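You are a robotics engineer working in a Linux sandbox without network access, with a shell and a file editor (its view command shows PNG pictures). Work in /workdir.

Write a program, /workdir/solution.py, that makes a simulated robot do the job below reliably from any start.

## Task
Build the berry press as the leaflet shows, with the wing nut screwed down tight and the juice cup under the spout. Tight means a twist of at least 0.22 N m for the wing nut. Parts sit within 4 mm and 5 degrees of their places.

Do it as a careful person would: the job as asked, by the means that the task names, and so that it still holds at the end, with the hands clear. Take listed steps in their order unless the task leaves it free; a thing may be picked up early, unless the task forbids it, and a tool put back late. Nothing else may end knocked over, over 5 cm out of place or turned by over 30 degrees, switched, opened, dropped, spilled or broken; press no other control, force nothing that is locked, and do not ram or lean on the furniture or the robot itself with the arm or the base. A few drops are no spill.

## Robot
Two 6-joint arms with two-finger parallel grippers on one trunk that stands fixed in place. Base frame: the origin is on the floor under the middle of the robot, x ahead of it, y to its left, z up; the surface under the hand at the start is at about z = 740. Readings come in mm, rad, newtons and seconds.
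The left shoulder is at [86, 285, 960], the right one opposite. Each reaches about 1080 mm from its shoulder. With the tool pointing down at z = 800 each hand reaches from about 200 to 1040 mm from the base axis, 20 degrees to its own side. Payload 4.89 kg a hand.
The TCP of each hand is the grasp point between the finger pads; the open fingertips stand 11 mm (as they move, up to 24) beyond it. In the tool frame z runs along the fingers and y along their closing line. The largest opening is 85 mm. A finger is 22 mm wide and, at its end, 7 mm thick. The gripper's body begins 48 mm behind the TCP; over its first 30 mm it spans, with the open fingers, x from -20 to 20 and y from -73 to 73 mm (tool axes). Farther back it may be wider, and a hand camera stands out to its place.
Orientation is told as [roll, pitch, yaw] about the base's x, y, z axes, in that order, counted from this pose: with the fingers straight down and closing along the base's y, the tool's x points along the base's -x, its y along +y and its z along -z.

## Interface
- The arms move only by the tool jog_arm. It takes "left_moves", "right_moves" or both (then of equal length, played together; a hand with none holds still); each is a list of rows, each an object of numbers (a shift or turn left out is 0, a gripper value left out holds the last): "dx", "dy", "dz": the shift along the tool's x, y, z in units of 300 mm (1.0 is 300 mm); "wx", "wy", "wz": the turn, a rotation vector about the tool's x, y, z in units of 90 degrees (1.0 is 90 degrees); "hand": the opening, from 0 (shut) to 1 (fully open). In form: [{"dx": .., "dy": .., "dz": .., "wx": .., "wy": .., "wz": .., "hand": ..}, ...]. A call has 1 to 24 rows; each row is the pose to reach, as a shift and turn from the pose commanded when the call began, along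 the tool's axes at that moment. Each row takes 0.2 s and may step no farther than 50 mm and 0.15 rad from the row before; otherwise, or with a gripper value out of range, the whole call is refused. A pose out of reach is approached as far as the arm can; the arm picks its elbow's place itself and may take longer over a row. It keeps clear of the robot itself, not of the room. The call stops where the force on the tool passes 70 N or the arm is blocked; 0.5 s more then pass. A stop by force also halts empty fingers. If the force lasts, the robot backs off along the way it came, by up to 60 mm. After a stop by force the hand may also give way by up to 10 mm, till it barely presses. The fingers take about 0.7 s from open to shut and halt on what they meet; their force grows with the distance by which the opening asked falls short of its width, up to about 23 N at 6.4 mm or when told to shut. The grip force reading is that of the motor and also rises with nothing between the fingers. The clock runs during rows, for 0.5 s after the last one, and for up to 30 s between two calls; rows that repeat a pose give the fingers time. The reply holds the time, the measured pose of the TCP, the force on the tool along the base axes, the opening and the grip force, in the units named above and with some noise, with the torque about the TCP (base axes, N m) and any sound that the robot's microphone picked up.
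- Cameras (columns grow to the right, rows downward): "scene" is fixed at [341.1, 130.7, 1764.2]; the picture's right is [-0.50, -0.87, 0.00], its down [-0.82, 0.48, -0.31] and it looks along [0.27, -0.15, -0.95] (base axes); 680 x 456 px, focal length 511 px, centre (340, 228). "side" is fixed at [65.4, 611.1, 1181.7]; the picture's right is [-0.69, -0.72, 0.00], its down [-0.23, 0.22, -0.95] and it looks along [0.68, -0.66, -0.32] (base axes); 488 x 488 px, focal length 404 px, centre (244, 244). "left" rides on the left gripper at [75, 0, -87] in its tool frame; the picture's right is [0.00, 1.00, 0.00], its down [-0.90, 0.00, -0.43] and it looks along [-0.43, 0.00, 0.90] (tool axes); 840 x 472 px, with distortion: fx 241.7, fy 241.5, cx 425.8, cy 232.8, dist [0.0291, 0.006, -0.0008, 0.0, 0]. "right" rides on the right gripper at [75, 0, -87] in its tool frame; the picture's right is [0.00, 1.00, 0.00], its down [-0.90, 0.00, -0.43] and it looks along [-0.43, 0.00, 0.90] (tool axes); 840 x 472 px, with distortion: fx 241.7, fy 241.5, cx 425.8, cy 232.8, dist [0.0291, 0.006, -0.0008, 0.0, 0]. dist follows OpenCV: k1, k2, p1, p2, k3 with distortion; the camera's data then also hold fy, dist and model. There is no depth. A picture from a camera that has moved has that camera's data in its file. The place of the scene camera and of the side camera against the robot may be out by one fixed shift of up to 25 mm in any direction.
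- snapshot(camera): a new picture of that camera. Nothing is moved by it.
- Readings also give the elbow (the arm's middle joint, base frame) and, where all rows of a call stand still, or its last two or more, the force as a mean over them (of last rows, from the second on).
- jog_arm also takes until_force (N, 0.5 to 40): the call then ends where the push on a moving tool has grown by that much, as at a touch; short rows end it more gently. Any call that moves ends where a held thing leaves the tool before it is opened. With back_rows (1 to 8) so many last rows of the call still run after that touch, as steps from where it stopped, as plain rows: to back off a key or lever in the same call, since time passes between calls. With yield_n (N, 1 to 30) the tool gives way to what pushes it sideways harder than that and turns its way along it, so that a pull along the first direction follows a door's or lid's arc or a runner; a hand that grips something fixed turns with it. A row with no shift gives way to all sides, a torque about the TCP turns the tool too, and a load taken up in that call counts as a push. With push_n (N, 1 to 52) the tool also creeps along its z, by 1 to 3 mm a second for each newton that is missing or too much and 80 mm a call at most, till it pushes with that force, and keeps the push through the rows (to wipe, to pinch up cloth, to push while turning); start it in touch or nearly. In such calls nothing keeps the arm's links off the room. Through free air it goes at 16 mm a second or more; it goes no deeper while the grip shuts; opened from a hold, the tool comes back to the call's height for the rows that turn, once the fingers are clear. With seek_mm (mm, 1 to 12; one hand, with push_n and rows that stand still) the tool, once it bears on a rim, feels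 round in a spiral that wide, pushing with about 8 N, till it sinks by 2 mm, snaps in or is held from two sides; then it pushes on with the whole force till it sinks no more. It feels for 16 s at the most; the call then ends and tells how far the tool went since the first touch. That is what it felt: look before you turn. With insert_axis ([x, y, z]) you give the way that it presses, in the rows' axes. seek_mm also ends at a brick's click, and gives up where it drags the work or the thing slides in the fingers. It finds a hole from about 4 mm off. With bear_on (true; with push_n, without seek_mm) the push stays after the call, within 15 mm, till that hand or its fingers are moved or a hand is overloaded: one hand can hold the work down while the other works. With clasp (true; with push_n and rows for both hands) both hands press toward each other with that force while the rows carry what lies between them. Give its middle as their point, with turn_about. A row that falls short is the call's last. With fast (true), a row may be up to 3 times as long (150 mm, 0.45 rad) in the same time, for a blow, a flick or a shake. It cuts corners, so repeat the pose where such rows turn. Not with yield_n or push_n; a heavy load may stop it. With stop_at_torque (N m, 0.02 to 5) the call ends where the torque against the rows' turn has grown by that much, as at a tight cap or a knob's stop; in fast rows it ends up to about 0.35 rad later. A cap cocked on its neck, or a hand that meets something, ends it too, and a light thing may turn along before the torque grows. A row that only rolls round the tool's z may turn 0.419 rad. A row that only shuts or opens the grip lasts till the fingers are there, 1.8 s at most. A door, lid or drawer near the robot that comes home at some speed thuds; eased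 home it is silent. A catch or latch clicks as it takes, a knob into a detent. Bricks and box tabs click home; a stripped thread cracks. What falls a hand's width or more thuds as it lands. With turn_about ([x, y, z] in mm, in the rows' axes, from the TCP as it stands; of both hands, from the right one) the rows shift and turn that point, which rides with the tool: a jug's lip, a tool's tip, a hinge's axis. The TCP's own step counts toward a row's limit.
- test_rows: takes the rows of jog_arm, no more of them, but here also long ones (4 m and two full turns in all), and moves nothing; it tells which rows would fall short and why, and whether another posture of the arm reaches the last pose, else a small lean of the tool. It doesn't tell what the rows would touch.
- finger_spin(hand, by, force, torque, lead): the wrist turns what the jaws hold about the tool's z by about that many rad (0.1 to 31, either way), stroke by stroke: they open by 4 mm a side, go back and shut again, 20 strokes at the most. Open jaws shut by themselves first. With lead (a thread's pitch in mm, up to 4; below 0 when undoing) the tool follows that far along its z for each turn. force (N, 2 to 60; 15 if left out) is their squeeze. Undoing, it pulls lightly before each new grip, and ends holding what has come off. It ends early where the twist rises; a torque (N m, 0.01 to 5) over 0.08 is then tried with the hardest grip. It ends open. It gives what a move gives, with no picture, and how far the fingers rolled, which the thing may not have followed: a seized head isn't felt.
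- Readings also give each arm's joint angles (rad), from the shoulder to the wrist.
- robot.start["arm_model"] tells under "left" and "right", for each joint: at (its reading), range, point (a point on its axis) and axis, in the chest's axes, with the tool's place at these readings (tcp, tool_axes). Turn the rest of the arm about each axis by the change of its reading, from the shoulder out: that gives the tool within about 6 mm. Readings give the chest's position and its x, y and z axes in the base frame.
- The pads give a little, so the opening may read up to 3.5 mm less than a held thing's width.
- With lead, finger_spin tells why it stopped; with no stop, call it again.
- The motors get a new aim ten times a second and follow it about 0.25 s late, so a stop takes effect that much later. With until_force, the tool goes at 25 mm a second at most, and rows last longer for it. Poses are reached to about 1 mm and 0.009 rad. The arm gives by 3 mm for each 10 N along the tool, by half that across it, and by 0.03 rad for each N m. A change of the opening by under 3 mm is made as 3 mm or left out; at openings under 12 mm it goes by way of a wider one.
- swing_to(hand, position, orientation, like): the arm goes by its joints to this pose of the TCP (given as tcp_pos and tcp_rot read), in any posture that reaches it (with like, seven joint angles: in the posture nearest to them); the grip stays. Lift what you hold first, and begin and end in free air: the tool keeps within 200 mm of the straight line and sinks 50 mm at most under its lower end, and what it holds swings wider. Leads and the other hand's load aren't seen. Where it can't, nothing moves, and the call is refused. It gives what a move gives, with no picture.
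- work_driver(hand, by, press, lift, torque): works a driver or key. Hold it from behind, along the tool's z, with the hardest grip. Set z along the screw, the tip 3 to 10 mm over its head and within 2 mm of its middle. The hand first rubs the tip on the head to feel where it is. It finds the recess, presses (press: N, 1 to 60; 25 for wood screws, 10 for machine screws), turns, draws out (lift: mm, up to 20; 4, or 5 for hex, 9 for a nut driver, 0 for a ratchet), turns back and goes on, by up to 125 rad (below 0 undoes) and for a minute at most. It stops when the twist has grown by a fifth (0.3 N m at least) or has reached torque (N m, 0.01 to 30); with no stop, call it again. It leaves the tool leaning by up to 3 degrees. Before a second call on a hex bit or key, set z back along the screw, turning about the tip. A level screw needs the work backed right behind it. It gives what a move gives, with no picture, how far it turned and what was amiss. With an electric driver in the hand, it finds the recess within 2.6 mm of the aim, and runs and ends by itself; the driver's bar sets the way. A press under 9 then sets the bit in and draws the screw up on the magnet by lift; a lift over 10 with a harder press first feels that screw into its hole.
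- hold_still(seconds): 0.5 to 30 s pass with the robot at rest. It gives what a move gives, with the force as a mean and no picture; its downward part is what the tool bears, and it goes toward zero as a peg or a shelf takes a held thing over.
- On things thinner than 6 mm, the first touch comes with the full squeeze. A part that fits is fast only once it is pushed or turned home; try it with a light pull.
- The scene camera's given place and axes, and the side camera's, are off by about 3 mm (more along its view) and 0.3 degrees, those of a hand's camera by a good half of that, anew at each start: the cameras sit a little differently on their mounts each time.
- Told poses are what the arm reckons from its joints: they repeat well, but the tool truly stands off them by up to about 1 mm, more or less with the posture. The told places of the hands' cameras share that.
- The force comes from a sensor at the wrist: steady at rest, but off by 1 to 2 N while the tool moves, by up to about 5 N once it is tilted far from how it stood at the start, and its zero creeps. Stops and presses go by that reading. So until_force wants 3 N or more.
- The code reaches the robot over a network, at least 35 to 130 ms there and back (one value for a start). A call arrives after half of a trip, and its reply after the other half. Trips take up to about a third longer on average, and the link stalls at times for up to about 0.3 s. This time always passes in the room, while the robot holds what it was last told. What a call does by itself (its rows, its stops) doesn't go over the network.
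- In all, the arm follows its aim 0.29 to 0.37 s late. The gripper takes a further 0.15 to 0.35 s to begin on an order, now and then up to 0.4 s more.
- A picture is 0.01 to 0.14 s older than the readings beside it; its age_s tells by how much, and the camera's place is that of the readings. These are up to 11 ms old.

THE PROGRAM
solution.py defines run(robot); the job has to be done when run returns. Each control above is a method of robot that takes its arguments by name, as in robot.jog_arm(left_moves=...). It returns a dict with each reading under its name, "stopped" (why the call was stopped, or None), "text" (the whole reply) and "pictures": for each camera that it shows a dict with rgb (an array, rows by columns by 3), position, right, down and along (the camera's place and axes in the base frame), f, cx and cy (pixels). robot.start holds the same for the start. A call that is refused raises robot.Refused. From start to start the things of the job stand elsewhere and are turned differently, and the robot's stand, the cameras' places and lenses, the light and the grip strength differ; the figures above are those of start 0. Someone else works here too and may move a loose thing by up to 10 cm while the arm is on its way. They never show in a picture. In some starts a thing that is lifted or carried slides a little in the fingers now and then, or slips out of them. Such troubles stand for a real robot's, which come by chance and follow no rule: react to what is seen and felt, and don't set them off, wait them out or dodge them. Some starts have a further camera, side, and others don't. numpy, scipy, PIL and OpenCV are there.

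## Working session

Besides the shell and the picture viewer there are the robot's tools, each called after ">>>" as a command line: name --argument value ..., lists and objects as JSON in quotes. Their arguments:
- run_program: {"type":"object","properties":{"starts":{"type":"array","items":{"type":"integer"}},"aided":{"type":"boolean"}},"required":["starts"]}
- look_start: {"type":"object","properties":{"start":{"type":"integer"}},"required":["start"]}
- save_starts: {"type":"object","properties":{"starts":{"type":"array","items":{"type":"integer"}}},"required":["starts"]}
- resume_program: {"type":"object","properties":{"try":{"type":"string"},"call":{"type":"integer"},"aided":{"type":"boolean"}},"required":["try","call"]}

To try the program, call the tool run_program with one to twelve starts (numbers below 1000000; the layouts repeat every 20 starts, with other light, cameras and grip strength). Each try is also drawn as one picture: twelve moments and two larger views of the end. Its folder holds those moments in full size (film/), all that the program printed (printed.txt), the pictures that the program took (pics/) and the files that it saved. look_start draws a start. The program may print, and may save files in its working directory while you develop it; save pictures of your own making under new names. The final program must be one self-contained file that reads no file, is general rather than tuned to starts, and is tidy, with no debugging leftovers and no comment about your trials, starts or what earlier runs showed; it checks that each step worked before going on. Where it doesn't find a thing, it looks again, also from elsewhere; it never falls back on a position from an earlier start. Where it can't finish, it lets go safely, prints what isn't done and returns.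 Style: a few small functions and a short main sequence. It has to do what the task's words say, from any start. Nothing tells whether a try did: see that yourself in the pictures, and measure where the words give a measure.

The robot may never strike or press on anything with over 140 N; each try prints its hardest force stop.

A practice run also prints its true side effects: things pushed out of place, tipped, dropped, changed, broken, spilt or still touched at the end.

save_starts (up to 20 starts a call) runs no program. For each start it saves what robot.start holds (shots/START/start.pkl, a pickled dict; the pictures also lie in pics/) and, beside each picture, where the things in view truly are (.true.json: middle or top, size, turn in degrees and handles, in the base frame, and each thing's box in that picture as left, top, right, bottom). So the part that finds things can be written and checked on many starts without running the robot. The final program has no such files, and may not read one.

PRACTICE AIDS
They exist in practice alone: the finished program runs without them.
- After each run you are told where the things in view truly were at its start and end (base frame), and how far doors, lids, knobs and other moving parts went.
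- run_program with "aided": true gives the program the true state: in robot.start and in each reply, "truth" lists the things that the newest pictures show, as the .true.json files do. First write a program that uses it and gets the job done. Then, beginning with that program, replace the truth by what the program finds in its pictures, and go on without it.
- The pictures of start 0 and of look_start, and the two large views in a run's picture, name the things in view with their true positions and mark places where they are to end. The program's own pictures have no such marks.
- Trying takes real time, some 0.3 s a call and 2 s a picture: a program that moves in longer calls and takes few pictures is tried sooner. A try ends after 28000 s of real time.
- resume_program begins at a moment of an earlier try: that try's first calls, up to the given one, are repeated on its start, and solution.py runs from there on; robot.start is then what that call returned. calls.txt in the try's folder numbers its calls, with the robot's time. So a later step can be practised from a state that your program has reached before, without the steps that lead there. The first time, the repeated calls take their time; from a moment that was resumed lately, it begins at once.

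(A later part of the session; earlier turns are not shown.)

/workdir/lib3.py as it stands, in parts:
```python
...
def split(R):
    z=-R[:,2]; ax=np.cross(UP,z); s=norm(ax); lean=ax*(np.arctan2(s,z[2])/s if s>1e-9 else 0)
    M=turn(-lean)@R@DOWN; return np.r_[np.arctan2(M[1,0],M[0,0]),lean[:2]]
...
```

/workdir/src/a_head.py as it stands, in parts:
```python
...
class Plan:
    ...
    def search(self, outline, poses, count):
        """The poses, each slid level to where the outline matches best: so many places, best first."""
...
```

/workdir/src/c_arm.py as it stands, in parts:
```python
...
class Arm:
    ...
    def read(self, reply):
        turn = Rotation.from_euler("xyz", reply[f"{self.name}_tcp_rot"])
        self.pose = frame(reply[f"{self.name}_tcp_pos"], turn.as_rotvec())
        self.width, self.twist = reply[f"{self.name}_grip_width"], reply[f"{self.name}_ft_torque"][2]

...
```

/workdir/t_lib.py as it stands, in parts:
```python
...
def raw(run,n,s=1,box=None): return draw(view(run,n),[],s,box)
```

>>> run_program --starts '[100,101,102,103,104,105,106,107,108,109,110,111]'

```text
start 100: the program ran to its end; ended at 921 s after 521 calls; force stops 0; side effects: none; picture: runs/023_start100/film.png
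truly, at the start (base frame, mm): press base middle [729.0, 88.0, 858.0], turned -89.0 degrees; stave middle [637.0, 408.0, 807.0], turned -90.0 degrees; stave middle [637.0, 362.0, 807.0], turned -90.0 degrees; stave middle [637.0, 317.0, 807.0], turned -90.0 degrees; stave middle [637.0, 272.0, 807.0], turned -90.0 degrees; stave middle [712.0, 408.0, 807.0], turned -90.0 degrees; stave middle [712.0, 362.0, 807.0], turned -90.0 degrees; stave middle [712.0, 317.0, 807.0], turned -90.0 degrees; stave middle [712.0, 272.0, 807.0], turned -90.0 degrees; stave middle [787.0, 408.0, 807.0], turned -90.0 degrees; stave middle [787.0, 362.0, 807.0], turned -90.0 degrees; stave middle [787.0, 317.0, 807.0], turned -90.0 degrees; stave middle [787.0, 272.0, 807.0], turned -90.0 degrees; hoop middle [784.0, -180.0, 761.0], turned -90.0 degrees; pressing board middle [647.0, -162.0, 769.0], turned -90.0 degrees; spacer block middle [599.0, -284.0, 766.0], turned -165.0 degrees
truly, at the end (base frame, mm): press base middle [729.0, 88.0, 858.0], turned -90.0 degrees; stave middle [757.0, 78.0, 857.0], turned -60.0 degrees; stave middle [673.0, 125.0, 857.0], turned 180.0 degrees; stave middle [777.0, 154.0, 857.0], turned -150.0 degrees; stave middle [729.0, 181.0, 857.0], turned -89.0 degrees; stave middle [701.0, 76.0, 857.0], turned -120.0 degrees; stave middle [778.0, 98.0, 857.0], turned -30.0 degrees; stave middle [681.0, 153.0, 857.0], turned -30.0 degrees; stave middle [757.0, 174.0, 857.0], turned -120.0 degrees; stave middle [729.0, 69.0, 857.0], turned -90.0 degrees; stave middle [681.0, 97.0, 857.0], turned -149.0 degrees; stave middle [785.0, 126.0, 857.0], turned -180.0 degrees; stave middle [701.0, 174.0, 857.0], turned -59.0 degrees; hoop middle [730.0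, 125.0, 906.0], turned -66.0 degrees; pressing board middle [729.0, 126.0, 841.0], turned -81.0 degrees; spacer block middle [729.0, 125.0, 900.0], turned -155.0 degrees
921 The press is built.
sim 921.0 real 2028

start 101: the program ran to its end; ended at 489 s after 281 calls; force stops 0; side effects: none; picture: runs/023_start101/film.png
truly, at the start (base frame, mm): press base middle [845.0, 226.0, 858.0], turned -100.0 degrees; stave middle [737.0, 558.0, 807.0], turned -90.0 degrees; stave middle [737.0, 513.0, 807.0], turned -90.0 degrees; stave middle [737.0, 468.0, 807.0], turned -90.0 degrees; stave middle [737.0, 423.0, 807.0], turned -90.0 degrees; stave middle [812.0, 558.0, 807.0], turned -90.0 degrees; stave middle [812.0, 513.0, 807.0], turned -90.0 degrees; stave middle [812.0, 468.0, 807.0], turned -90.0 degrees; stave middle [812.0, 423.0, 807.0], turned -90.0 degrees; stave middle [887.0, 558.0, 807.0], turned -90.0 degrees; stave middle [887.0, 513.0, 807.0], turned -90.0 degrees; stave middle [887.0, 468.0, 807.0], turned -90.0 degrees; stave middle [887.0, 423.0, 807.0], turned -90.0 degrees; hoop middle [884.0, -30.0, 761.0], turned -90.0 degrees; pressing board middle [747.0, -12.0, 769.0], turned -90.0 degrees; spacer block middle [920.0, -242.0, 754.0], turned 144.0 degrees
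truly, at the end (base frame, mm): press base middle [845.0, 226.0, 858.0], turned -100.0 degrees; stave middle [797.0, 273.0, 857.0], turned -10.0 degrees; stave middle [809.0, 299.0, 857.0], turned -40.0 degrees; stave middle [907.0, 253.0, 857.0], turned -10.0 degrees; stave middle [888.0, 306.0, 857.0], turned -130.0 degrees; stave middle [842.0, 208.0, 857.0], turned -100.0 degrees; stave middle [778.0, 354.0, 751.0], turned -42.0 degrees; stave middle [833.0, 315.0, 857.0], turned -70.0 degrees; stave middle [904.0, 282.0, 857.0], turned -160.0 degrees; stave middle [799.0, 244.0, 857.0], turned -160.0 degrees; stave middle [871.0, 210.0, 857.0], turned -70.0 degrees; stave middle [895.0, 227.0, 857.0], turned -40.0 degrees; stave middle [861.0, 318.0, 857.0], turned -100.0 degrees; hoop middle [884.0, -30.0, 761.0], turned -90.0 degrees; pressing board middle [852.0, 263.0, 841.0], turned -71.0 degrees; spacer block middle [920.0, -242.0, 754.0], turned 144.0 degrees
310 Trouble: the part slipped out of the fingers
439 Trouble: no stave is left in the rack
449 Trouble: no stave is left in the rack
458 Trouble: no stave is left in the rack
467 Trouble: no stave is left in the rack
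476 Trouble: no stave is left in the rack
489 Not done: stave 12, hoop, spacer 1, spacer 2, spacer 3, washer, wing nut, tightening the nut, juice cup
sim 488.6 real 1011

start 102: the program ran to its end; ended at 929 s after 527 calls; force stops 0; side effects: none; picture: runs/023_start102/film.png
truly, at the start (base frame, mm): press base middle [775.0, 77.0, 858.0], turned -80.0 degrees; stave middle [701.0, 408.0, 807.0], turned -90.0 degrees; stave middle [701.0, 363.0, 807.0], turned -90.0 degrees; stave middle [701.0, 318.0, 807.0], turned -90.0 degrees; stave middle [702.0, 273.0, 807.0], turned -90.0 degrees; stave middle [776.0, 408.0, 807.0], turned -90.0 degrees; stave middle [776.0, 363.0, 807.0], turned -90.0 degrees; stave middle [776.0, 318.0, 807.0], turned -90.0 degrees; stave middle [777.0, 273.0, 807.0], turned -90.0 degrees; stave middle [851.0, 408.0, 807.0], turned -90.0 degrees; stave middle [851.0, 363.0, 807.0], turned -90.0 degrees; stave middle [851.0, 318.0, 807.0], turned -90.0 degrees; stave middle [852.0, 273.0, 807.0], turned -90.0 degrees; hoop middle [834.0, -180.0, 761.0], turned -90.0 degrees; pressing board middle [697.0, -162.0, 769.0], turned -90.0 degrees; spacer block middle [810.0, -369.0, 754.0], turned 110.0 degrees
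truly, at the end (base frame, mm): press base middle [775.0, 77.0, 858.0], turned -80.0 degrees; stave middle [803.0, 72.0, 857.0], turned -50.0 degrees; stave middle [713.0, 104.0, 857.0], turned -170.0 degrees; stave middle [811.0, 150.0, 857.0], turned -140.0 degrees; stave middle [758.0, 168.0, 857.0], turned -80.0 degrees; stave middle [749.0, 61.0, 857.0], turned -110.0 degrees; stave middle [820.0, 94.0, 857.0], turned -20.0 degrees; stave middle [716.0, 133.0, 857.0], turned -20.0 degrees; stave middle [787.0, 166.0, 857.0], turned -111.0 degrees; stave middle [778.0, 59.0, 857.0], turned -80.0 degrees; stave middle [725.0, 77.0, 857.0], turned -140.0 degrees; stave middle [824.0, 123.0, 857.0], turned -170.0 degrees; stave middle [732.0, 156.0, 857.0], turned -50.0 degrees; hoop middle [768.0, 114.0, 906.0], turned -98.0 degrees; pressing board middle [768.0, 113.0, 841.0], turned -69.0 degrees; spacer block middle [769.0, 113.0, 872.0], turned 86.0 degrees
929 The press is built.
sim 929.2 real 2048

start 103: the program ran to its end; ended at 931 s after 525 calls; force stops 0; side effects: none; picture: runs/023_start103/film.png
truly, at the start (base frame, mm): press base middle [620.0, 89.0, 858.0], turned -90.0 degrees; stave middle [537.0, 408.0, 807.0], turned -90.0 degrees; stave middle [537.0, 362.0, 807.0], turned -90.0 degrees; stave middle [537.0, 317.0, 807.0], turned -90.0 degrees; stave middle [537.0, 272.0, 807.0], turned -90.0 degrees; stave middle [612.0, 408.0, 807.0], turned -90.0 degrees; stave middle [612.0, 362.0, 807.0], turned -90.0 degrees; stave middle [612.0, 317.0, 807.0], turned -90.0 degrees; stave middle [612.0, 272.0, 807.0], turned -90.0 degrees; stave middle [687.0, 408.0, 807.0], turned -90.0 degrees; stave middle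 [687.0, 362.0, 807.0], turned -90.0 degrees; stave middle [687.0, 317.0, 807.0], turned -90.0 degrees; stave middle [687.0, 272.0, 807.0], turned -90.0 degrees; hoop middle [697.0, -180.0, 761.0], turned -74.0 degrees; pressing board middle [547.0, -162.0, 769.0], turned -90.0 degrees; spacer block middle [742.0, -326.0, 766.0], turned -70.0 degrees
truly, at the end (base frame, mm): press base middle [620.0, 88.0, 858.0], turned -91.0 degrees; stave middle [648.0, 76.0, 857.0], turned -62.0 degrees; stave middle [566.0, 126.0, 857.0], turned 179.0 degrees; stave middle [670.0, 152.0, 857.0], turned -151.0 degrees; stave middle [622.0, 181.0, 857.0], turned -91.0 degrees; stave middle [592.0, 78.0, 857.0], turned -122.0 degrees; stave middle [668.0, 97.0, 857.0], turned -31.0 degrees; stave middle [573.0, 154.0, 857.0], turned -31.0 degrees; stave middle [650.0, 173.0, 857.0], turned -121.0 degrees; stave middle [766.0, 148.0, 745.0], turned 105.0 degrees; stave middle [572.0, 98.0, 857.0], turned -151.0 degrees; stave middle [677.0, 124.0, 857.0], turned -1.0 degrees; stave middle [594.0, 174.0, 857.0], turned -61.0 degrees; hoop middle [621.0, 125.0, 906.0], turned -46.0 degrees; pressing board middle [621.0, 126.0, 841.0], turned -77.0 degrees; spacer block middle [621.0, 124.0, 928.0], turned -27.0 degrees
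415 Trouble: the part slipped out of the fingers
931 The press is built.
sim 930.7 real 2080

start 104: the program ran to its end; ended at 936 s after 524 calls; force stops 0; side effects: none; picture: runs/023_start104/film.png
truly, at the start (base frame, mm): press base middle [766.0, 57.0, 858.0], turned -89.0 degrees; stave middle [687.0, 408.0, 807.0], turned -90.0 degrees; stave middle [687.0, 362.0, 807.0], turned -90.0 degrees; stave middle [687.0, 317.0, 807.0], turned -90.0 degrees; stave middle [687.0, 272.0, 807.0], turned -90.0 degrees; stave middle [762.0, 408.0, 807.0], turned -90.0 degrees; stave middle [762.0, 362.0, 807.0], turned -90.0 degrees; stave middle [762.0, 317.0, 807.0], turned -90.0 degrees; stave middle [762.0, 272.0, 807.0], turned -90.0 degrees; stave middle [837.0, 408.0, 807.0], turned -90.0 degrees; stave middle [837.0, 362.0, 807.0], turned -90.0 degrees; stave middle [837.0, 317.0, 807.0], turned -90.0 degrees; stave middle [837.0, 272.0, 807.0], turned -90.0 degrees; hoop middle [834.0, -180.0, 761.0], turned -90.0 degrees; pressing board middle [639.0, -171.0, 769.0], turned 21.0 degrees; spacer block middle [877.0, -302.0, 766.0], turned -90.0 degrees
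truly, at the end (base frame, mm): press base middle [766.0, 57.0, 858.0], turned -89.0 degrees; stave middle [794.0, 47.0, 857.0], turned -59.0 degrees; stave middle [709.0, 93.0, 857.0], turned -179.0 degrees; stave middle [813.0, 123.0, 857.0], turned -149.0 degrees; stave middle [765.0, 150.0, 857.0], turned -89.0 degrees; stave middle [738.0, 45.0, 857.0], turned -120.0 degrees; stave middle [814.0, 67.0, 857.0], turned -29.0 degrees; stave middle [716.0, 121.0, 857.0], turned -29.0 degrees; stave middle [793.0, 143.0, 857.0], turned -119.0 degrees; stave middle [766.0, 38.0, 857.0], turned -89.0 degrees; stave middle [717.0, 65.0, 857.0], turned -149.0 degrees; stave middle [821.0, 95.0, 857.0], turned -179.0 degrees; stave middle [737.0, 142.0, 857.0], turned -59.0 degrees; hoop middle [766.0, 94.0, 906.0], turned -70.0 degrees; pressing board middle [765.0, 93.0, 841.0], turned 23.0 degrees; spacer block middle [766.0, 93.0, 900.0], turned -74.0 degrees
936 The press is built.
sim 935.6 real 2017

start 105: the program ran to its end; ended at 954 s after 510 calls; force stops 0; side effects: none; picture: runs/023_start105/film.png
truly, at the start (base frame, mm): press base middle [597.0, 54.0, 858.0], turned -89.0 degrees; stave middle [549.0, 407.0, 807.0], turned -88.0 degrees; stave middle [551.0, 362.0, 807.0], turned -88.0 degrees; stave middle [552.0, 317.0, 807.0], turned -88.0 degrees; stave middle [554.0, 273.0, 807.0], turned -88.0 degrees; stave middle [624.0, 410.0, 807.0], turned -88.0 degrees; stave middle [625.0, 365.0, 807.0], turned -88.0 degrees; stave middle [627.0, 320.0, 807.0], turned -88.0 degrees; stave middle [629.0, 275.0, 807.0], turned -88.0 degrees; stave middle [699.0, 413.0, 807.0], turned -88.0 degrees; stave middle [700.0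, 368.0, 807.0], turned -88.0 degrees; stave middle [702.0, 323.0, 807.0], turned -88.0 degrees; stave middle [703.0, 278.0, 807.0], turned -88.0 degrees; hoop middle [684.0, -180.0, 761.0], turned -90.0 degrees; pressing board middle [547.0, -162.0, 769.0], turned -90.0 degrees; spacer block middle [597.0, -375.0, 754.0], turned -109.0 degrees
truly, at the end (base frame, mm): press base middle [597.0, 54.0, 858.0], turned -89.0 degrees; stave middle [625.0, 43.0, 857.0], turned -59.0 degrees; stave middle [540.0, 90.0, 857.0], turned -179.0 degrees; stave middle [644.0, 120.0, 857.0], turned -149.0 degrees; stave middle [595.0, 147.0, 857.0], turned -89.0 degrees; stave middle [569.0, 42.0, 857.0], turned -119.0 degrees; stave middle [644.0, 64.0, 857.0], turned -29.0 degrees; stave middle [547.0, 118.0, 857.0], turned -29.0 degrees; stave middle [623.0, 140.0, 857.0], turned -120.0 degrees; stave middle [597.0, 35.0, 857.0], turned -89.0 degrees; stave middle [548.0, 63.0, 857.0], turned -149.0 degrees; stave middle [652.0, 92.0, 857.0], turned -179.0 degrees; stave middle [568.0, 139.0, 857.0], turned -59.0 degrees; hoop middle [596.0, 92.0, 906.0], turned -62.0 degrees; pressing board middle [596.0, 91.0, 841.0], turned -77.0 degrees; spacer block middle [596.0, 93.0, 900.0], turned -131.0 degrees
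954 The press is built.
sim 954.0 real 2082

start 106: the program ran to its end; ended at 1342 s after 740 calls; force stops 0; side effects: none; picture: runs/023_start106/film.png
truly, at the start (base frame, mm): press base middle [649.0, 111.0, 858.0], turned -94.0 degrees; stave middle [537.0, 458.0, 807.0], turned -90.0 degrees; stave middle [537.0, 413.0, 807.0], turned -90.0 degrees; stave middle [537.0, 368.0, 807.0], turned -90.0 degrees; stave middle [537.0, 323.0, 807.0], turned -90.0 degrees; stave middle [612.0, 458.0, 807.0], turned -90.0 degrees; stave middle [612.0, 413.0, 807.0], turned -90.0 degrees; stave middle [612.0, 368.0, 807.0], turned -90.0 degrees; stave middle [612.0, 323.0, 807.0], turned -90.0 degrees; stave middle [687.0, 458.0, 807.0], turned -90.0 degrees; stave middle [687.0, 413.0, 807.0], turned -90.0 degrees; stave middle [687.0, 368.0, 807.0], turned -90.0 degrees; stave middle [687.0, 323.0, 807.0], turned -90.0 degrees; hoop middle [685.0, -138.0, 761.0], turned -90.0 degrees; pressing board middle [548.0, -120.0, 769.0], turned -90.0 degrees; spacer block middle [756.0, -247.0, 766.0], turned -100.0 degrees
truly, at the end (base frame, mm): press base middle [649.0, 111.0, 858.0], turned -94.0 degrees; stave middle [676.0, 99.0, 857.0], turned -64.0 degrees; stave middle [595.0, 152.0, 857.0], turned -3.0 degrees; stave middle [701.0, 174.0, 857.0], turned -154.0 degrees; stave middle [655.0, 204.0, 857.0], turned -94.0 degrees; stave middle [620.0, 102.0, 857.0], turned -124.0 degrees; stave middle [698.0, 118.0, 857.0], turned -33.0 degrees; stave middle [605.0, 179.0, 857.0], turned -33.0 degrees; stave middle [682.0, 195.0, 857.0], turned -124.0 degrees; stave middle [648.0, 93.0, 857.0], turned -94.0 degrees; stave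 middle [601.0, 124.0, 857.0], turned -154.0 degrees; stave middle [707.0, 145.0, 857.0], turned -4.0 degrees; stave middle [627.0, 199.0, 857.0], turned -64.0 degrees; hoop middle [652.0, 149.0, 905.0], turned -75.0 degrees; pressing board middle [651.0, 149.0, 841.0], turned -75.0 degrees; spacer block middle [651.0, 149.0, 872.0], turned -63.0 degrees
889 Trouble: the part slipped out of the fingers
998 Trouble: no cup is in sight
1109 Trouble: no cup is in sight
1218 Trouble: no cup is in sight
1327 Trouble: no cup is in sight
1342 Not done: juice cup
sim 1342.0 real 2808

start 107: the program ran to its end; ended at 964 s after 538 calls; force stops 0; side effects: none; picture: runs/023_start107/film.png
truly, at the start (base frame, mm): press base middle [771.0, 73.0, 858.0], turned -94.0 degrees; stave middle [698.0, 406.0, 807.0], turned -90.0 degrees; stave middle [698.0, 361.0, 807.0], turned -90.0 degrees; stave middle [698.0, 316.0, 807.0], turned -90.0 degrees; stave middle [697.0, 271.0, 807.0], turned -90.0 degrees; stave middle [773.0, 406.0, 807.0], turned -90.0 degrees; stave middle [773.0, 361.0, 807.0], turned -90.0 degrees; stave middle [773.0, 316.0, 807.0], turned -90.0 degrees; stave middle [772.0, 271.0, 807.0], turned -90.0 degrees; stave middle [848.0, 406.0, 807.0], turned -90.0 degrees; stave middle [848.0, 361.0, 807.0], turned -90.0 degrees; stave middle [848.0, 316.0, 807.0], turned -90.0 degrees; stave middle [847.0, 271.0, 807.0], turned -90.0 degrees; hoop middle [963.0, -234.0, 757.0], turned -177.0 degrees; pressing board middle [697.0, -162.0, 769.0], turned -90.0 degrees; spacer block middle [715.0, -285.0, 766.0], turned 37.0 degrees
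truly, at the end (base frame, mm): press base middle [771.0, 73.0, 858.0], turned -94.0 degrees; stave middle [798.0, 61.0, 857.0], turned -64.0 degrees; stave middle [718.0, 114.0, 857.0], turned -4.0 degrees; stave middle [823.0, 135.0, 857.0], turned -154.0 degrees; stave middle [777.0, 165.0, 857.0], turned -94.0 degrees; stave middle [743.0, 64.0, 857.0], turned -124.0 degrees; stave middle [820.0, 79.0, 857.0], turned -34.0 degrees; stave middle [727.0, 141.0, 857.0], turned -34.0 degrees; stave middle [805.0, 157.0, 857.0], turned -124.0 degrees; stave middle [770.0, 54.0, 857.0], turned -94.0 degrees; stave middle [724.0, 85.0, 857.0], turned -154.0 degrees; stave middle [830.0, 106.0, 857.0], turned -4.0 degrees; stave middle [749.0, 160.0, 857.0], turned -64.0 degrees; hoop middle [773.0, 109.0, 906.0], turned -140.0 degrees; pressing board middle [773.0, 110.0, 841.0], turned -68.0 degrees; spacer block middle [774.0, 109.0, 872.0], turned 62.0 degrees
510 Trouble: the part slipped out of the fingers
964 The press is built.
sim 963.5 real 2230

start 108: the program ran to its end; ended at 944 s after 539 calls; force stops 0; side effects: none; picture: runs/023_start108/film.png
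truly, at the start (base frame, mm): press base middle [717.0, 79.0, 858.0], turned -77.0 degrees; stave middle [639.0, 409.0, 807.0], turned -88.0 degrees; stave middle [641.0, 364.0, 807.0], turned -88.0 degrees; stave middle [642.0, 319.0, 807.0], turned -88.0 degrees; stave middle [643.0, 274.0, 807.0], turned -88.0 degrees; stave middle [714.0, 411.0, 807.0], turned -88.0 degrees; stave middle [716.0, 366.0, 807.0], turned -88.0 degrees; stave middle [717.0, 321.0, 807.0], turned -88.0 degrees; stave middle [718.0, 276.0, 807.0], turned -88.0 degrees; stave middle [789.0, 413.0, 807.0], turned -88.0 degrees; stave middle [791.0, 368.0, 807.0], turned -88.0 degrees; stave middle [792.0, 324.0, 807.0], turned -88.0 degrees; stave middle [793.0, 279.0, 807.0], turned -88.0 degrees; hoop middle [784.0, -180.0, 761.0], turned -90.0 degrees; pressing board middle [647.0, -162.0, 769.0], turned -90.0 degrees; spacer block middle [764.0, -390.0, 754.0], turned -17.0 degrees
truly, at the end (base frame, mm): press base middle [717.0, 79.0, 858.0], turned -77.0 degrees; stave middle [747.0, 74.0, 857.0], turned -48.0 degrees; stave middle [654.0, 103.0, 857.0], turned -167.0 degrees; stave middle [750.0, 153.0, 857.0], turned -136.0 degrees; stave middle [697.0, 170.0, 857.0], turned -79.0 degrees; stave middle [692.0, 62.0, 857.0], turned -107.0 degrees; stave middle [762.0, 99.0, 857.0], turned -17.0 degrees; stave middle [656.0, 132.0, 857.0], turned -17.0 degrees; stave middle [725.0, 169.0, 857.0], turned -107.0 degrees; stave middle [721.0, 61.0, 857.0], turned -77.0 degrees; stave middle [668.0, 78.0, 857.0], turned -137.0 degrees; stave middle [763.0, 128.0, 857.0], turned -167.0 degrees; stave middle [671.0, 156.0, 857.0], turned -47.0 degrees; hoop middle [709.0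, 115.0, 905.0], turned -66.0 degrees; pressing board middle [709.0, 115.0, 841.0], turned -79.0 degrees; spacer block middle [709.0, 115.0, 872.0], turned 0.0 degrees
67 Trouble: the pressing board is no longer where it was seen
944 The press is built.
sim 943.7 real 2063

start 109: the program ran to its end; ended at 920 s after 519 calls; force stops 0; side effects: none; picture: runs/023_start109/film.png
truly, at the start (base frame, mm): press base middle [784.0, 122.0, 858.0], turned -97.0 degrees; stave middle [737.0, 458.0, 807.0], turned -90.0 degrees; stave middle [737.0, 413.0, 807.0], turned -90.0 degrees; stave middle [737.0, 368.0, 807.0], turned -90.0 degrees; stave middle [737.0, 323.0, 807.0], turned -90.0 degrees; stave middle [812.0, 458.0, 807.0], turned -90.0 degrees; stave middle [812.0, 413.0, 807.0], turned -90.0 degrees; stave middle [812.0, 368.0, 807.0], turned -90.0 degrees; stave middle [812.0, 323.0, 807.0], turned -90.0 degrees; stave middle [887.0, 458.0, 807.0], turned -90.0 degrees; stave middle [887.0, 413.0, 807.0], turned -90.0 degrees; stave middle [887.0, 368.0, 807.0], turned -90.0 degrees; stave middle [887.0, 323.0, 807.0], turned -90.0 degrees; hoop middle [884.0, -130.0, 761.0], turned -90.0 degrees; pressing board middle [747.0, -112.0, 769.0], turned -90.0 degrees; spacer block middle [907.0, -324.0, 754.0], turned 152.0 degrees
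truly, at the end (base frame, mm): press base middle [784.0, 122.0, 858.0], turned -97.0 degrees; stave middle [810.0, 108.0, 857.0], turned -67.0 degrees; stave middle [733.0, 166.0, 857.0], turned -7.0 degrees; stave middle [840.0, 181.0, 857.0], turned -158.0 degrees; stave middle [795.0, 215.0, 857.0], turned -97.0 degrees; stave middle [755.0, 114.0, 857.0], turned -127.0 degrees; stave middle [833.0, 125.0, 857.0], turned -37.0 degrees; stave middle [744.0, 193.0, 857.0], turned -37.0 degrees; stave middle [822.0, 204.0, 857.0], turned -127.0 degrees; stave middle [782.0, 104.0, 857.0], turned -97.0 degrees; stave middle [737.0, 137.0, 857.0], turned -157.0 degrees; stave middle [844.0, 152.0, 857.0], turned -7.0 degrees; stave middle [766.0, 211.0, 857.0], turned -67.0 degrees; hoop middle [788.0, 160.0, 905.0], turned -67.0 degrees; pressing board middle [788.0, 159.0, 841.0], turned -82.0 degrees; spacer block middle [789.0, 159.0, 900.0], turned -125.0 degrees
920 The press is built.
sim 919.9 real 2007

start 110: the program ran to its end; ended at 505 s after 280 calls; force stops 0; side effects: none; picture: runs/023_start110/film.png
truly, at the start (base frame, mm): press base middle [606.0, 114.0, 858.0], turned -81.0 degrees; stave middle [547.0, 464.0, 807.0], turned -92.0 degrees; stave middle [546.0, 419.0, 807.0], turned -92.0 degrees; stave middle [544.0, 374.0, 807.0], turned -92.0 degrees; stave middle [543.0, 329.0, 807.0], turned -92.0 degrees; stave middle [622.0, 462.0, 807.0], turned -92.0 degrees; stave middle [621.0, 417.0, 807.0], turned -92.0 degrees; stave middle [619.0, 372.0, 807.0], turned -92.0 degrees; stave middle [618.0, 327.0, 807.0], turned -92.0 degrees; stave middle [697.0, 459.0, 807.0], turned -92.0 degrees; stave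 middle [696.0, 414.0, 807.0], turned -92.0 degrees; stave middle [694.0, 369.0, 807.0], turned -92.0 degrees; stave middle [693.0, 324.0, 807.0], turned -92.0 degrees; hoop middle [711.0, -123.0, 761.0], turned -173.0 degrees; pressing board middle [547.0, -112.0, 769.0], turned -90.0 degrees; spacer block middle [754.0, -248.0, 766.0], turned 141.0 degrees
truly, at the end (base frame, mm): press base middle [606.0, 114.0, 858.0], turned -81.0 degrees; stave middle [556.0, 115.0, 857.0], turned -141.0 degrees; stave middle [655.0, 160.0, 857.0], turned -171.0 degrees; stave middle [643.0, 186.0, 857.0], turned -141.0 degrees; stave middle [590.0, 206.0, 857.0], turned -81.0 degrees; stave middle [635.0, 107.0, 857.0], turned -51.0 degrees; stave middle [544.0, 141.0, 857.0], turned -170.0 degrees; stave middle [547.0, 170.0, 857.0], turned -21.0 degrees; stave middle [620.0, 203.0, 857.0], turned -111.0 degrees; stave middle [580.0, 98.0, 857.0], turned -111.0 degrees; stave middle [652.0, 131.0, 857.0], turned -21.0 degrees; stave middle [681.0, 214.0, 745.0], turned -67.0 degrees; stave middle [564.0, 194.0, 857.0], turned -51.0 degrees; hoop middle [711.0, -123.0, 761.0], turned -173.0 degrees; pressing board middle [599.0, 150.0, 841.0], turned -69.0 degrees; spacer block middle [754.0, -248.0, 766.0], turned 141.0 degrees
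255 Trouble: the part slipped out of the fingers
456 Trouble: no stave is left in the rack
464 Trouble: no stave is left in the rack
473 Trouble: no stave is left in the rack
483 Trouble: no stave is left in the rack
492 Trouble: no stave is left in the rack
505 Not done: stave 12, hoop, spacer 1, spacer 2, spacer 3, washer, wing nut, tightening the nut, juice cup
sim 505.3 real 999

start 111: the program ran to its end; ended at 967 s after 541 calls; force stops 0; side effects: none; picture: runs/023_start111/film.png
truly, at the start (base frame, mm): press base middle [674.0, 182.0, 858.0], turned -86.0 degrees; stave middle [637.0, 508.0, 807.0], turned -90.0 degrees; stave middle [637.0, 463.0, 807.0], turned -90.0 degrees; stave middle [637.0, 418.0, 807.0], turned -90.0 degrees; stave middle [637.0, 373.0, 807.0], turned -90.0 degrees; stave middle [712.0, 508.0, 807.0], turned -90.0 degrees; stave middle [712.0, 463.0, 807.0], turned -90.0 degrees; stave middle [712.0, 418.0, 807.0], turned -90.0 degrees; stave middle [712.0, 373.0, 807.0], turned -90.0 degrees; stave middle [787.0, 508.0, 807.0], turned -90.0 degrees; stave middle [787.0, 463.0, 807.0], turned -90.0 degrees; stave middle [787.0, 418.0, 807.0], turned -90.0 degrees; stave middle [787.0, 373.0, 807.0], turned -90.0 degrees; hoop middle [784.0, -80.0, 761.0], turned -90.0 degrees; pressing board middle [647.0, -62.0, 769.0], turned -90.0 degrees; spacer block middle [564.0, -159.0, 766.0], turned -87.0 degrees
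truly, at the end (base frame, mm): press base middle [674.0, 182.0, 858.0], turned -86.0 degrees; stave middle [702.0, 173.0, 857.0], turned -56.0 degrees; stave middle [615.0, 215.0, 857.0], turned -175.0 degrees; stave middle [718.0, 250.0, 857.0], turned -146.0 degrees; stave middle [668.0, 275.0, 857.0], turned -86.0 degrees; stave middle [646.0, 169.0, 857.0], turned -116.0 degrees; stave middle [721.0, 194.0, 857.0], turned -26.0 degrees; stave middle [621.0, 244.0, 857.0], turned -26.0 degrees; stave middle [696.0, 270.0, 857.0], turned -116.0 degrees; stave middle [675.0, 163.0, 857.0], turned -86.0 degrees; stave middle [625.0, 188.0, 857.0], turned -146.0 degrees; stave middle [727.0, 223.0, 857.0], turned -176.0 degrees; stave middle [640.0, 265.0, 857.0], turned -56.0 degrees; hoop middle [671.0, 220.0, 906.0], turned -58.0 degrees; pressing board middle [671.0, 219.0, 841.0], turned -73.0 degrees; spacer block middle [671.0, 219.0, 928.0], turned -70.0 degrees
475 Trouble: the hoop is no longer where it was seen
967 The press is built.
sim 966.9 real 2219
```

```bash
cd /workdir; for s in 101 103 110 106 107; do echo == $s; grep -B4 -A7 "slipped" runs/023_start$s/notes.txt | cut -c1-170 ; done; python3 - <<'E'
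exec(open('t_lib.py').read())
import re
ims=[]
for s in (101,103,110,106):
    L=open(f'runs/023_start{s}/notes.txt').read().split('\n'); i=[k for k,l in enumerate(L) if 'slipped' in l][0]
    n=[int(re.search(r' v(\d+)',l).group(1)) for l in L[i:] if re.search(r' v(\d+)',l)][0]
    ims.append(raw(f'023_start{s}',n))
cv2.imwrite('v/a.png',np.vstack([np.hstack(ims[:2]),np.hstack(ims[2:])]))
E
```

```text
== 101
 177  301.1   fit v177 <lambd 0.75 OK [812.3 490.9 752.0 y0.001 t0.000,0.000]
 177  301.1   fit v177 stave_ 0.67 OK [813.3 512.4 752.0 y-0.003 t0.000,0.000]
 180  305.8   take [813.1 512.4 869.7 y-0.007 t0.000,0.003] w 10.1 load [0.5 0.0 -117.7 y0.004 t0.000,-0.003]
 182  310.0   ! left [830.8, 363.4, 960.0] F [0.2, 1.0, 0.0] w 0.0 stopped in row 10 (left hand): the held thing left the tool; the comma
 182  310.0   PRINT Trouble: the part slipped out of the fingers
 185  313.6   fit v185 press_ 0.69 OK [852.3 263.5 740.0 y-2.269 t0.000,0.000]
 187  316.7   fit v187 press_ 0.70 OK [852.3 263.6 740.0 y-2.265 t0.000,0.000]
 187  316.7   fit v187 stave_ 0.46 NO [866.8 217.9 802.0 y0.353 t0.000,0.000]
 189  321.2   fit v189 press_ 0.68 OK [852.4 263.9 740.0 y-2.268 t0.000,0.000]
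 189  321.2   fit v189 stave_ 0.00 NO [871.5 211.4 802.0 y0.350 t0.000,0.000]
 192  326.4   fit v192 <lambd 0.75 OK [812.3 490.7 752.0 y-0.000 t0.000,0.000]
 192  326.4   fit v192 stave_ 0.85 OK [888.4 512.4 752.0 y-0.010 t0.000,0.000]
== 103
 233  404.4   fit v233 <lambd 0.82 OK [611.8 339.8 752.0 y0.000 t0.000,0.000]
 233  404.4   fit v233 stave_ 0.83 OK [688.6 406.4 752.0 y-0.009 t0.000,0.000]
 236  409.0   take [688.6 407.4 870.4 y-0.010 t0.002,0.002] w 9.9 load [0.2 -1.3 -118.4 y0.001 t-0.002,-0.002]
 238  415.3   ! left [650.1, 56.5, 962.7] F [0.9, -0.5, -0.1] w 0.0 heard: thud / stopped in row 20 (left hand): the held thing left the tool; the comma
 238  415.3   PRINT Trouble: the part slipped out of the fingers
 240  417.1   fit v240 press_ 0.94 OK [620.4 125.1 740.0 y-1.596 t0.000,0.000]
 242  419.4   fit v242 press_ 0.93 OK [620.6 124.9 740.0 y-1.601 t0.000,0.000]
 242  419.4   fit v242 stave_ 0.44 NO [619.5 73.8 802.0 y-0.023 t0.000,0.000]
 244  423.9   fit v244 press_ 0.91 OK [620.1 124.2 740.0 y-1.582 t0.000,0.000]
 244  423.9   fit v244 stave_ 0.75 OK [619.3 67.4 802.0 y-0.006 t0.000,0.000]
 244  423.9 ======== True
 244  423.9 > achieve    hoop 156
== 110
 140  246.7   fit v140 <lambd 0.79 OK [620.0 392.0 752.0 y-0.031 t0.000,0.000]
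 140  246.7   fit v140 stave_ 0.82 OK [694.6 366.5 752.0 y-0.036 t0.000,0.000]
 143  251.5   take [694.7 366.6 869.6 y-0.038 t0.000,0.000] w 10.0 load [-0.1 -0.1 -117.6 y0.002 t0.000,0.000]
 145  255.2   ! left [686.7, 278.8, 959.3] F [-0.1, 0.2, -0.3] w 0.0 stopped in row 7 (left hand): the held thing left the tool; the comman
 145  255.2   PRINT Trouble: the part slipped out of the fingers
 148  259.2   fit v148 press_ 0.92 OK [599.3 148.5 740.0 y-1.413 t0.000,0.000]
 150  262.4   fit v150 press_ 0.95 OK [599.1 148.6 740.0 y-1.410 t0.000,0.000]
 150  262.4   fit v150 stave_ 0.00 NO [662.2 163.5 802.0 y1.732 t0.000,0.000]
 152  267.0   fit v152 press_ 0.93 OK [599.0 148.9 740.0 y-1.407 t0.000,0.000]
 155  272.9   fit v155 <lambd 0.70 OK [619.5 391.5 752.0 y-0.027 t0.000,0.000]
 155  272.9   fit v155 stave_ 0.71 OK [547.5 416.0 752.0 y-0.057 t0.000,0.000]
 158  277.7   take [547.3 416.1 870.6 y-0.059 t-0.002,-0.002] w 10.0 load [-0.0 0.1 -118.6 y0.002 t0.002,0.002]
== 106
 499  876.2   again (v496 v499) [486.8 -300.3 750.3 y-0.000 t0.469,-0.007] 0.81 
 502  881.6   again (v502) [487.3 -300.8 750.7 y-0.000 t0.454,-0.008] 0.87 
 503  884.0   take [483.3 -315.4 782.8 y-0.356 t0.382,-0.282] w 53.2 load [-6.5 -0.2 -35.4 y0.271 t0.004,0.278]
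 505  888.8   ! right [561.7, -174.2, 843.5] F [1.7, -0.2, -0.2] w 0.0 stopped in row 8 (right hand): the held thing left the tool; the comma
 505  888.8   PRINT Trouble: the part slipped out of the fingers
 509  895.1   fit v509 press_ 0.72 OK [650.6 149.0 740.0 y-1.636 t0.000,0.000]
 509  895.1   fit v509 shape 0.26 NO [637.3 5.3 745.0 y-1.638 t0.000,0.000]
 513  900.9   parts v513
 515  904.7   parts v515
 517  908.8   parts v517
 519  912.9   parts v519 wing[940.7 25.0 752.0 y-3.094 t0.000,0.000] 0.81
 521  917.6   parts v521
== 107
 290  501.6   again (v288 v290) [712.1 -377.9 740.0 y-0.000 t0.000,0.000] 0.90 
 293  506.1   again (v293) [712.7 -377.4 740.0 y-0.000 t0.000,0.000] 0.86 
 294  508.4   take [710.4 -379.0 768.1 y0.789 t0.101,-0.101] w 47.6 load [-2.1 -0.4 -28.1 y-0.794 t-0.000,0.143]
 295  510.0   ! right [710.3, -379.1, 836.0] F [-0.5, 0.2, 0.0] w 36.8 stopped in row 6 (right hand): the held thing left the tool; the comma
 295  510.0   PRINT Trouble: the part slipped out of the fingers
 298  515.9   fit v298 press_ 0.93 OK [774.3 108.4 740.0 y-1.639 t0.000,0.000]
 298  515.9   fit v298 <lambd 0.07 NO [774.6 108.3 860.8 y-0.001 t-0.008,0.019]
 300  519.0   fit v300 press_ 0.92 OK [773.6 109.4 740.0 y-1.633 t0.000,0.000]
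 300  519.0   fit v300 <lambd 0.07 NO [773.5 109.4 854.5 y-0.001 t0.008,-0.001]
 302  523.5   fit v302 press_ 0.87 OK [773.9 107.9 740.0 y-1.636 t0.000,0.000]
 302  523.5   fit v302 <lambd 0.19 NO [773.5 107.8 852.9 y-0.001 t-0.002,-0.011]
 305  528.1   parts v305 wing[616.3 -160.1 752.0 y1.569 t0.000,0.000] 0.95 wash[801.1 -375.8 740.0 y0.000 t0.000,0.000] 0.94 spac[718.6 -285.3 740.0 y-0.000 t0.000,0.000]
```

View /workdir/v/a.png

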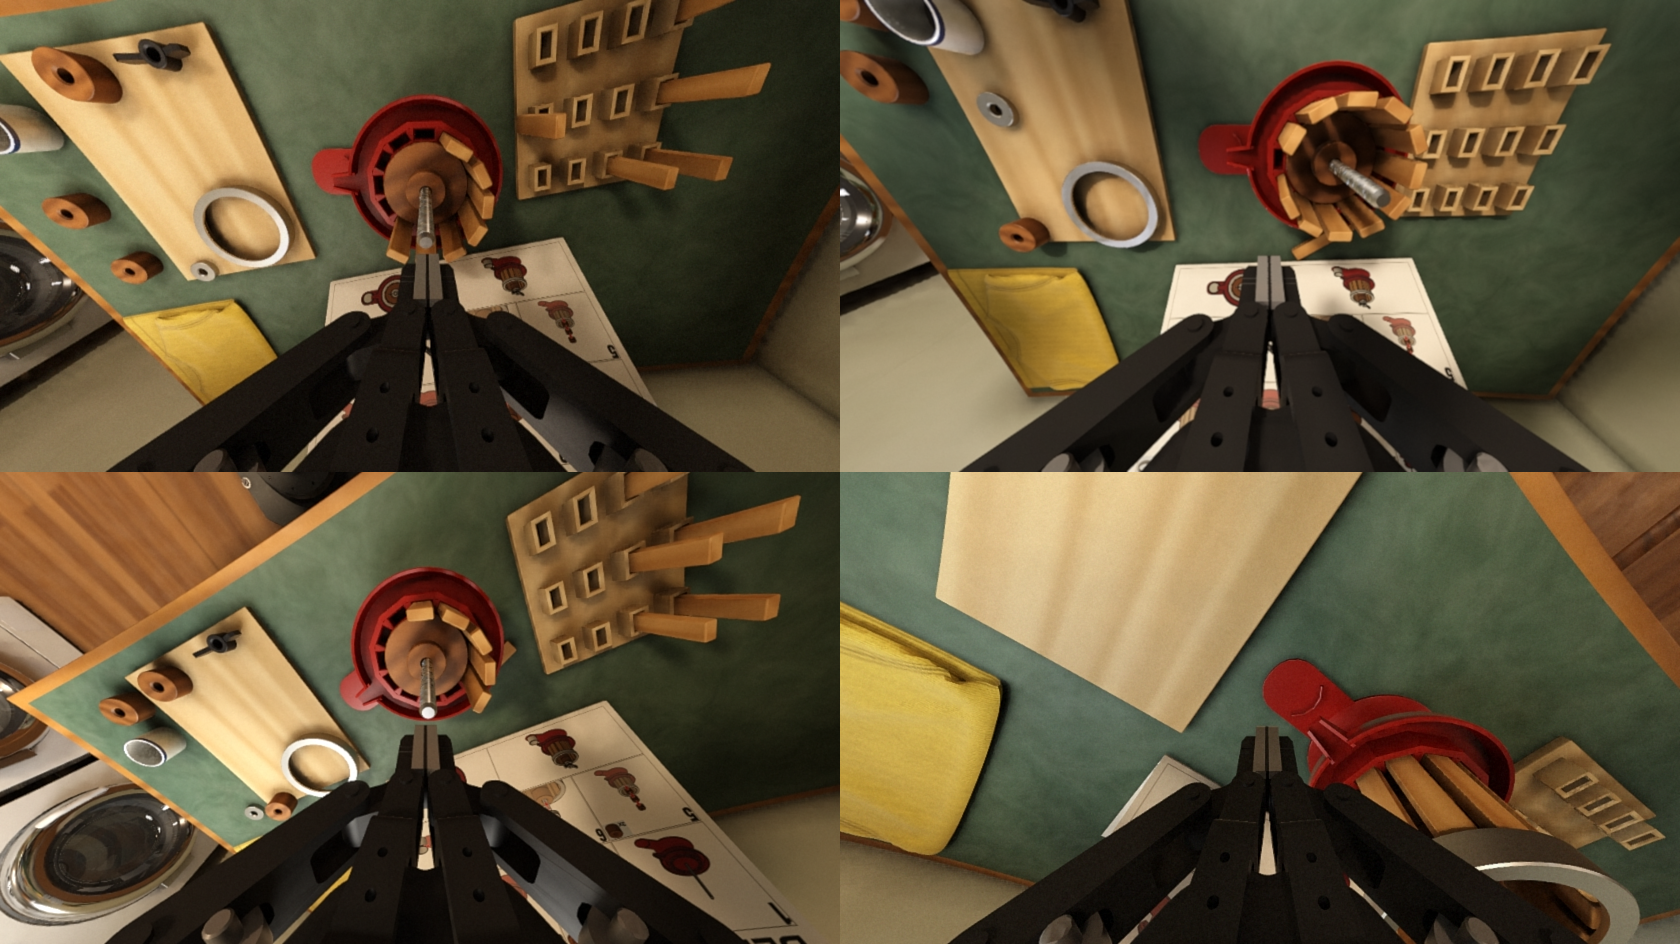

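```bash
cd /workdir; head -12 runs/023_start101/notes.txt | cut -c1-200; grep "press_" runs/023_start101/notes.txt | awk '{print $1,$6,$11}' | tr '\n' ';' | cut -c1-900; echo; for s in runs/023_start1*; do echo $s $(grep "press_" $s/notes.txt | awk '{print $6}' | sort -n | sed -n '1p;20p;$p'); done; grep -A40 "slipped" runs/023_start106/notes.txt | tail -34 | cut -c1-120 | grep -v "parts v[0-9]*$"; ls runs/023_start106/film | tail -4
```

```text
   0    0.0 > achieve   
   3    6.2   fit v3 press_ 0.79 OK [851.1 263.9 740.0 y-1.741 t0.000,0.000]
  32   54.9   mounts [-1.8 1.7 1.0 y0.001 t0.002,0.004] [0.7 2.1 1.2 y-0.002 t0.001,0.004] [849.8 262.0 740.0 y-2.266 t0.000,0.000]
  32   54.9 ======== True
  32   54.9 > achieve    pressing board 84
  36   60.9   parts v36 pres[745.7 -11.5 752.0 y-0.000 t0.000,0.000] 0.93 hoop[882.5 -29.0 752.0 y0.000 t0.000,0.000] 0.83 wash[944.9 -140.3 752.0 y0.000 t0.000,0.000] 0.91 spac[919.5 -242.0 740.0 y0.
  42   73.8   parts v42 pres[747.5 -11.7 752.0 y0.000 t0.000,0.000] 0.96 hoop[885.1 -29.2 752.0 y0.000 t0.000,0.000] 0.89 wing[666.7 -9.5 752.0 y1.574 t0.000,0.000] 1.12 wash[947.6 -140.9 752.0 y0.000
  45   78.2   again (v42 v45) [747.7 -11.7 752.0 y0.000 t0.000,0.000] 1.01 
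  48   82.3   again (v48) [748.0 -12.1 752.0 y0.000 t0.000,0.000] 0.99 
  49   84.7   take [747.1 -11.8 792.4 y-0.527 t0.002,0.003] w 43.9 load [0.6 0.4 -40.4 y0.527 t-0.000,-0.004]
  54   95.8   fit v54 shape 0.76 OK [850.2 262.5 1007.1 y0.329 t0.010,0.002]
  54   95.8   fit v54 press_ 0.71 OK [851.9 263.4 740.0 y-2.267 t0.000,0.000]
3 0.79 y-1.741;54 0.71 y-2.267;61 0.77 y-2.266;71 0.77 y-2.270;79 0.75 y-2.265;89 0.81 y-2.271;94 0.77 y-2.269;103 0.74 y-2.270;111 0.76 y-2.263;122 0.65 y-2.261;129 0.69 y-2.260;138 0.68 y-2.273;143 0.72 y-2.263;152 0.69 y-2.260;159 0.70 y-2.256;168 0.69 y-2.266;174 0.69 y-2.270;185 0.69 y-2.269;187 0.70 y-2.265;189 0.68 y-2.268;198 0.64 y-2.257;205 0.67 y-2.262;215 0.60 y-2.269;222 0.66 y-2.263;232 0.56 y-2.269;239 0.60 y-2.267;249 0.63 y-2.266;255 0.55 y-2.268;256 0.57 y-2.273;258 0.60 y-2.265;260 0.64 y-2.263;261 0.63 y-2.259;263 0.58 y-2.272;265 0.65 y-2.255;266 0.64 y-2.253;268 0.59 y-2.238;270 0.64 y-2.257;271 0.64 y-2.251;273 0.61 y-2.257;275 0.64 y-2.265;276 0.63 y-2.254;278 0.60 y-2.264;280 0.62 y-2.256;

runs/023_start100 0.69 0.84 0.92
runs/023_start101 0.55 0.64 0.81
runs/023_start102 0.70 0.87 0.94
runs/023_start103 0.64 0.88 0.94
runs/023_start104 0.76 0.90 0.95
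runs/023_start105 0.81 0.90 0.95
runs/023_start106 0.72 0.86 0.92
runs/023_start107 0.79 0.88 0.94
runs/023_start108 0.81 0.91 0.97
runs/023_start109 0.79 0.91 0.95
runs/023_start110 0.84 0.91 0.95
runs/023_start111 0.75 0.84 0.91
 563  998.1   PRINT Trouble: no cup is in sight
 567 1006.9   fit v567 press_ 0.80 OK [650.6 148.9 740.0 y-1.635 t0.000,0.000]
 567 1006.9   fit v567 shape 0.24 NO [633.1 5.6 745.0 y-1.564 t0.000,0.000]
08_785s.png
09_967s.png
10_1131s.png
11_1342s.png
```

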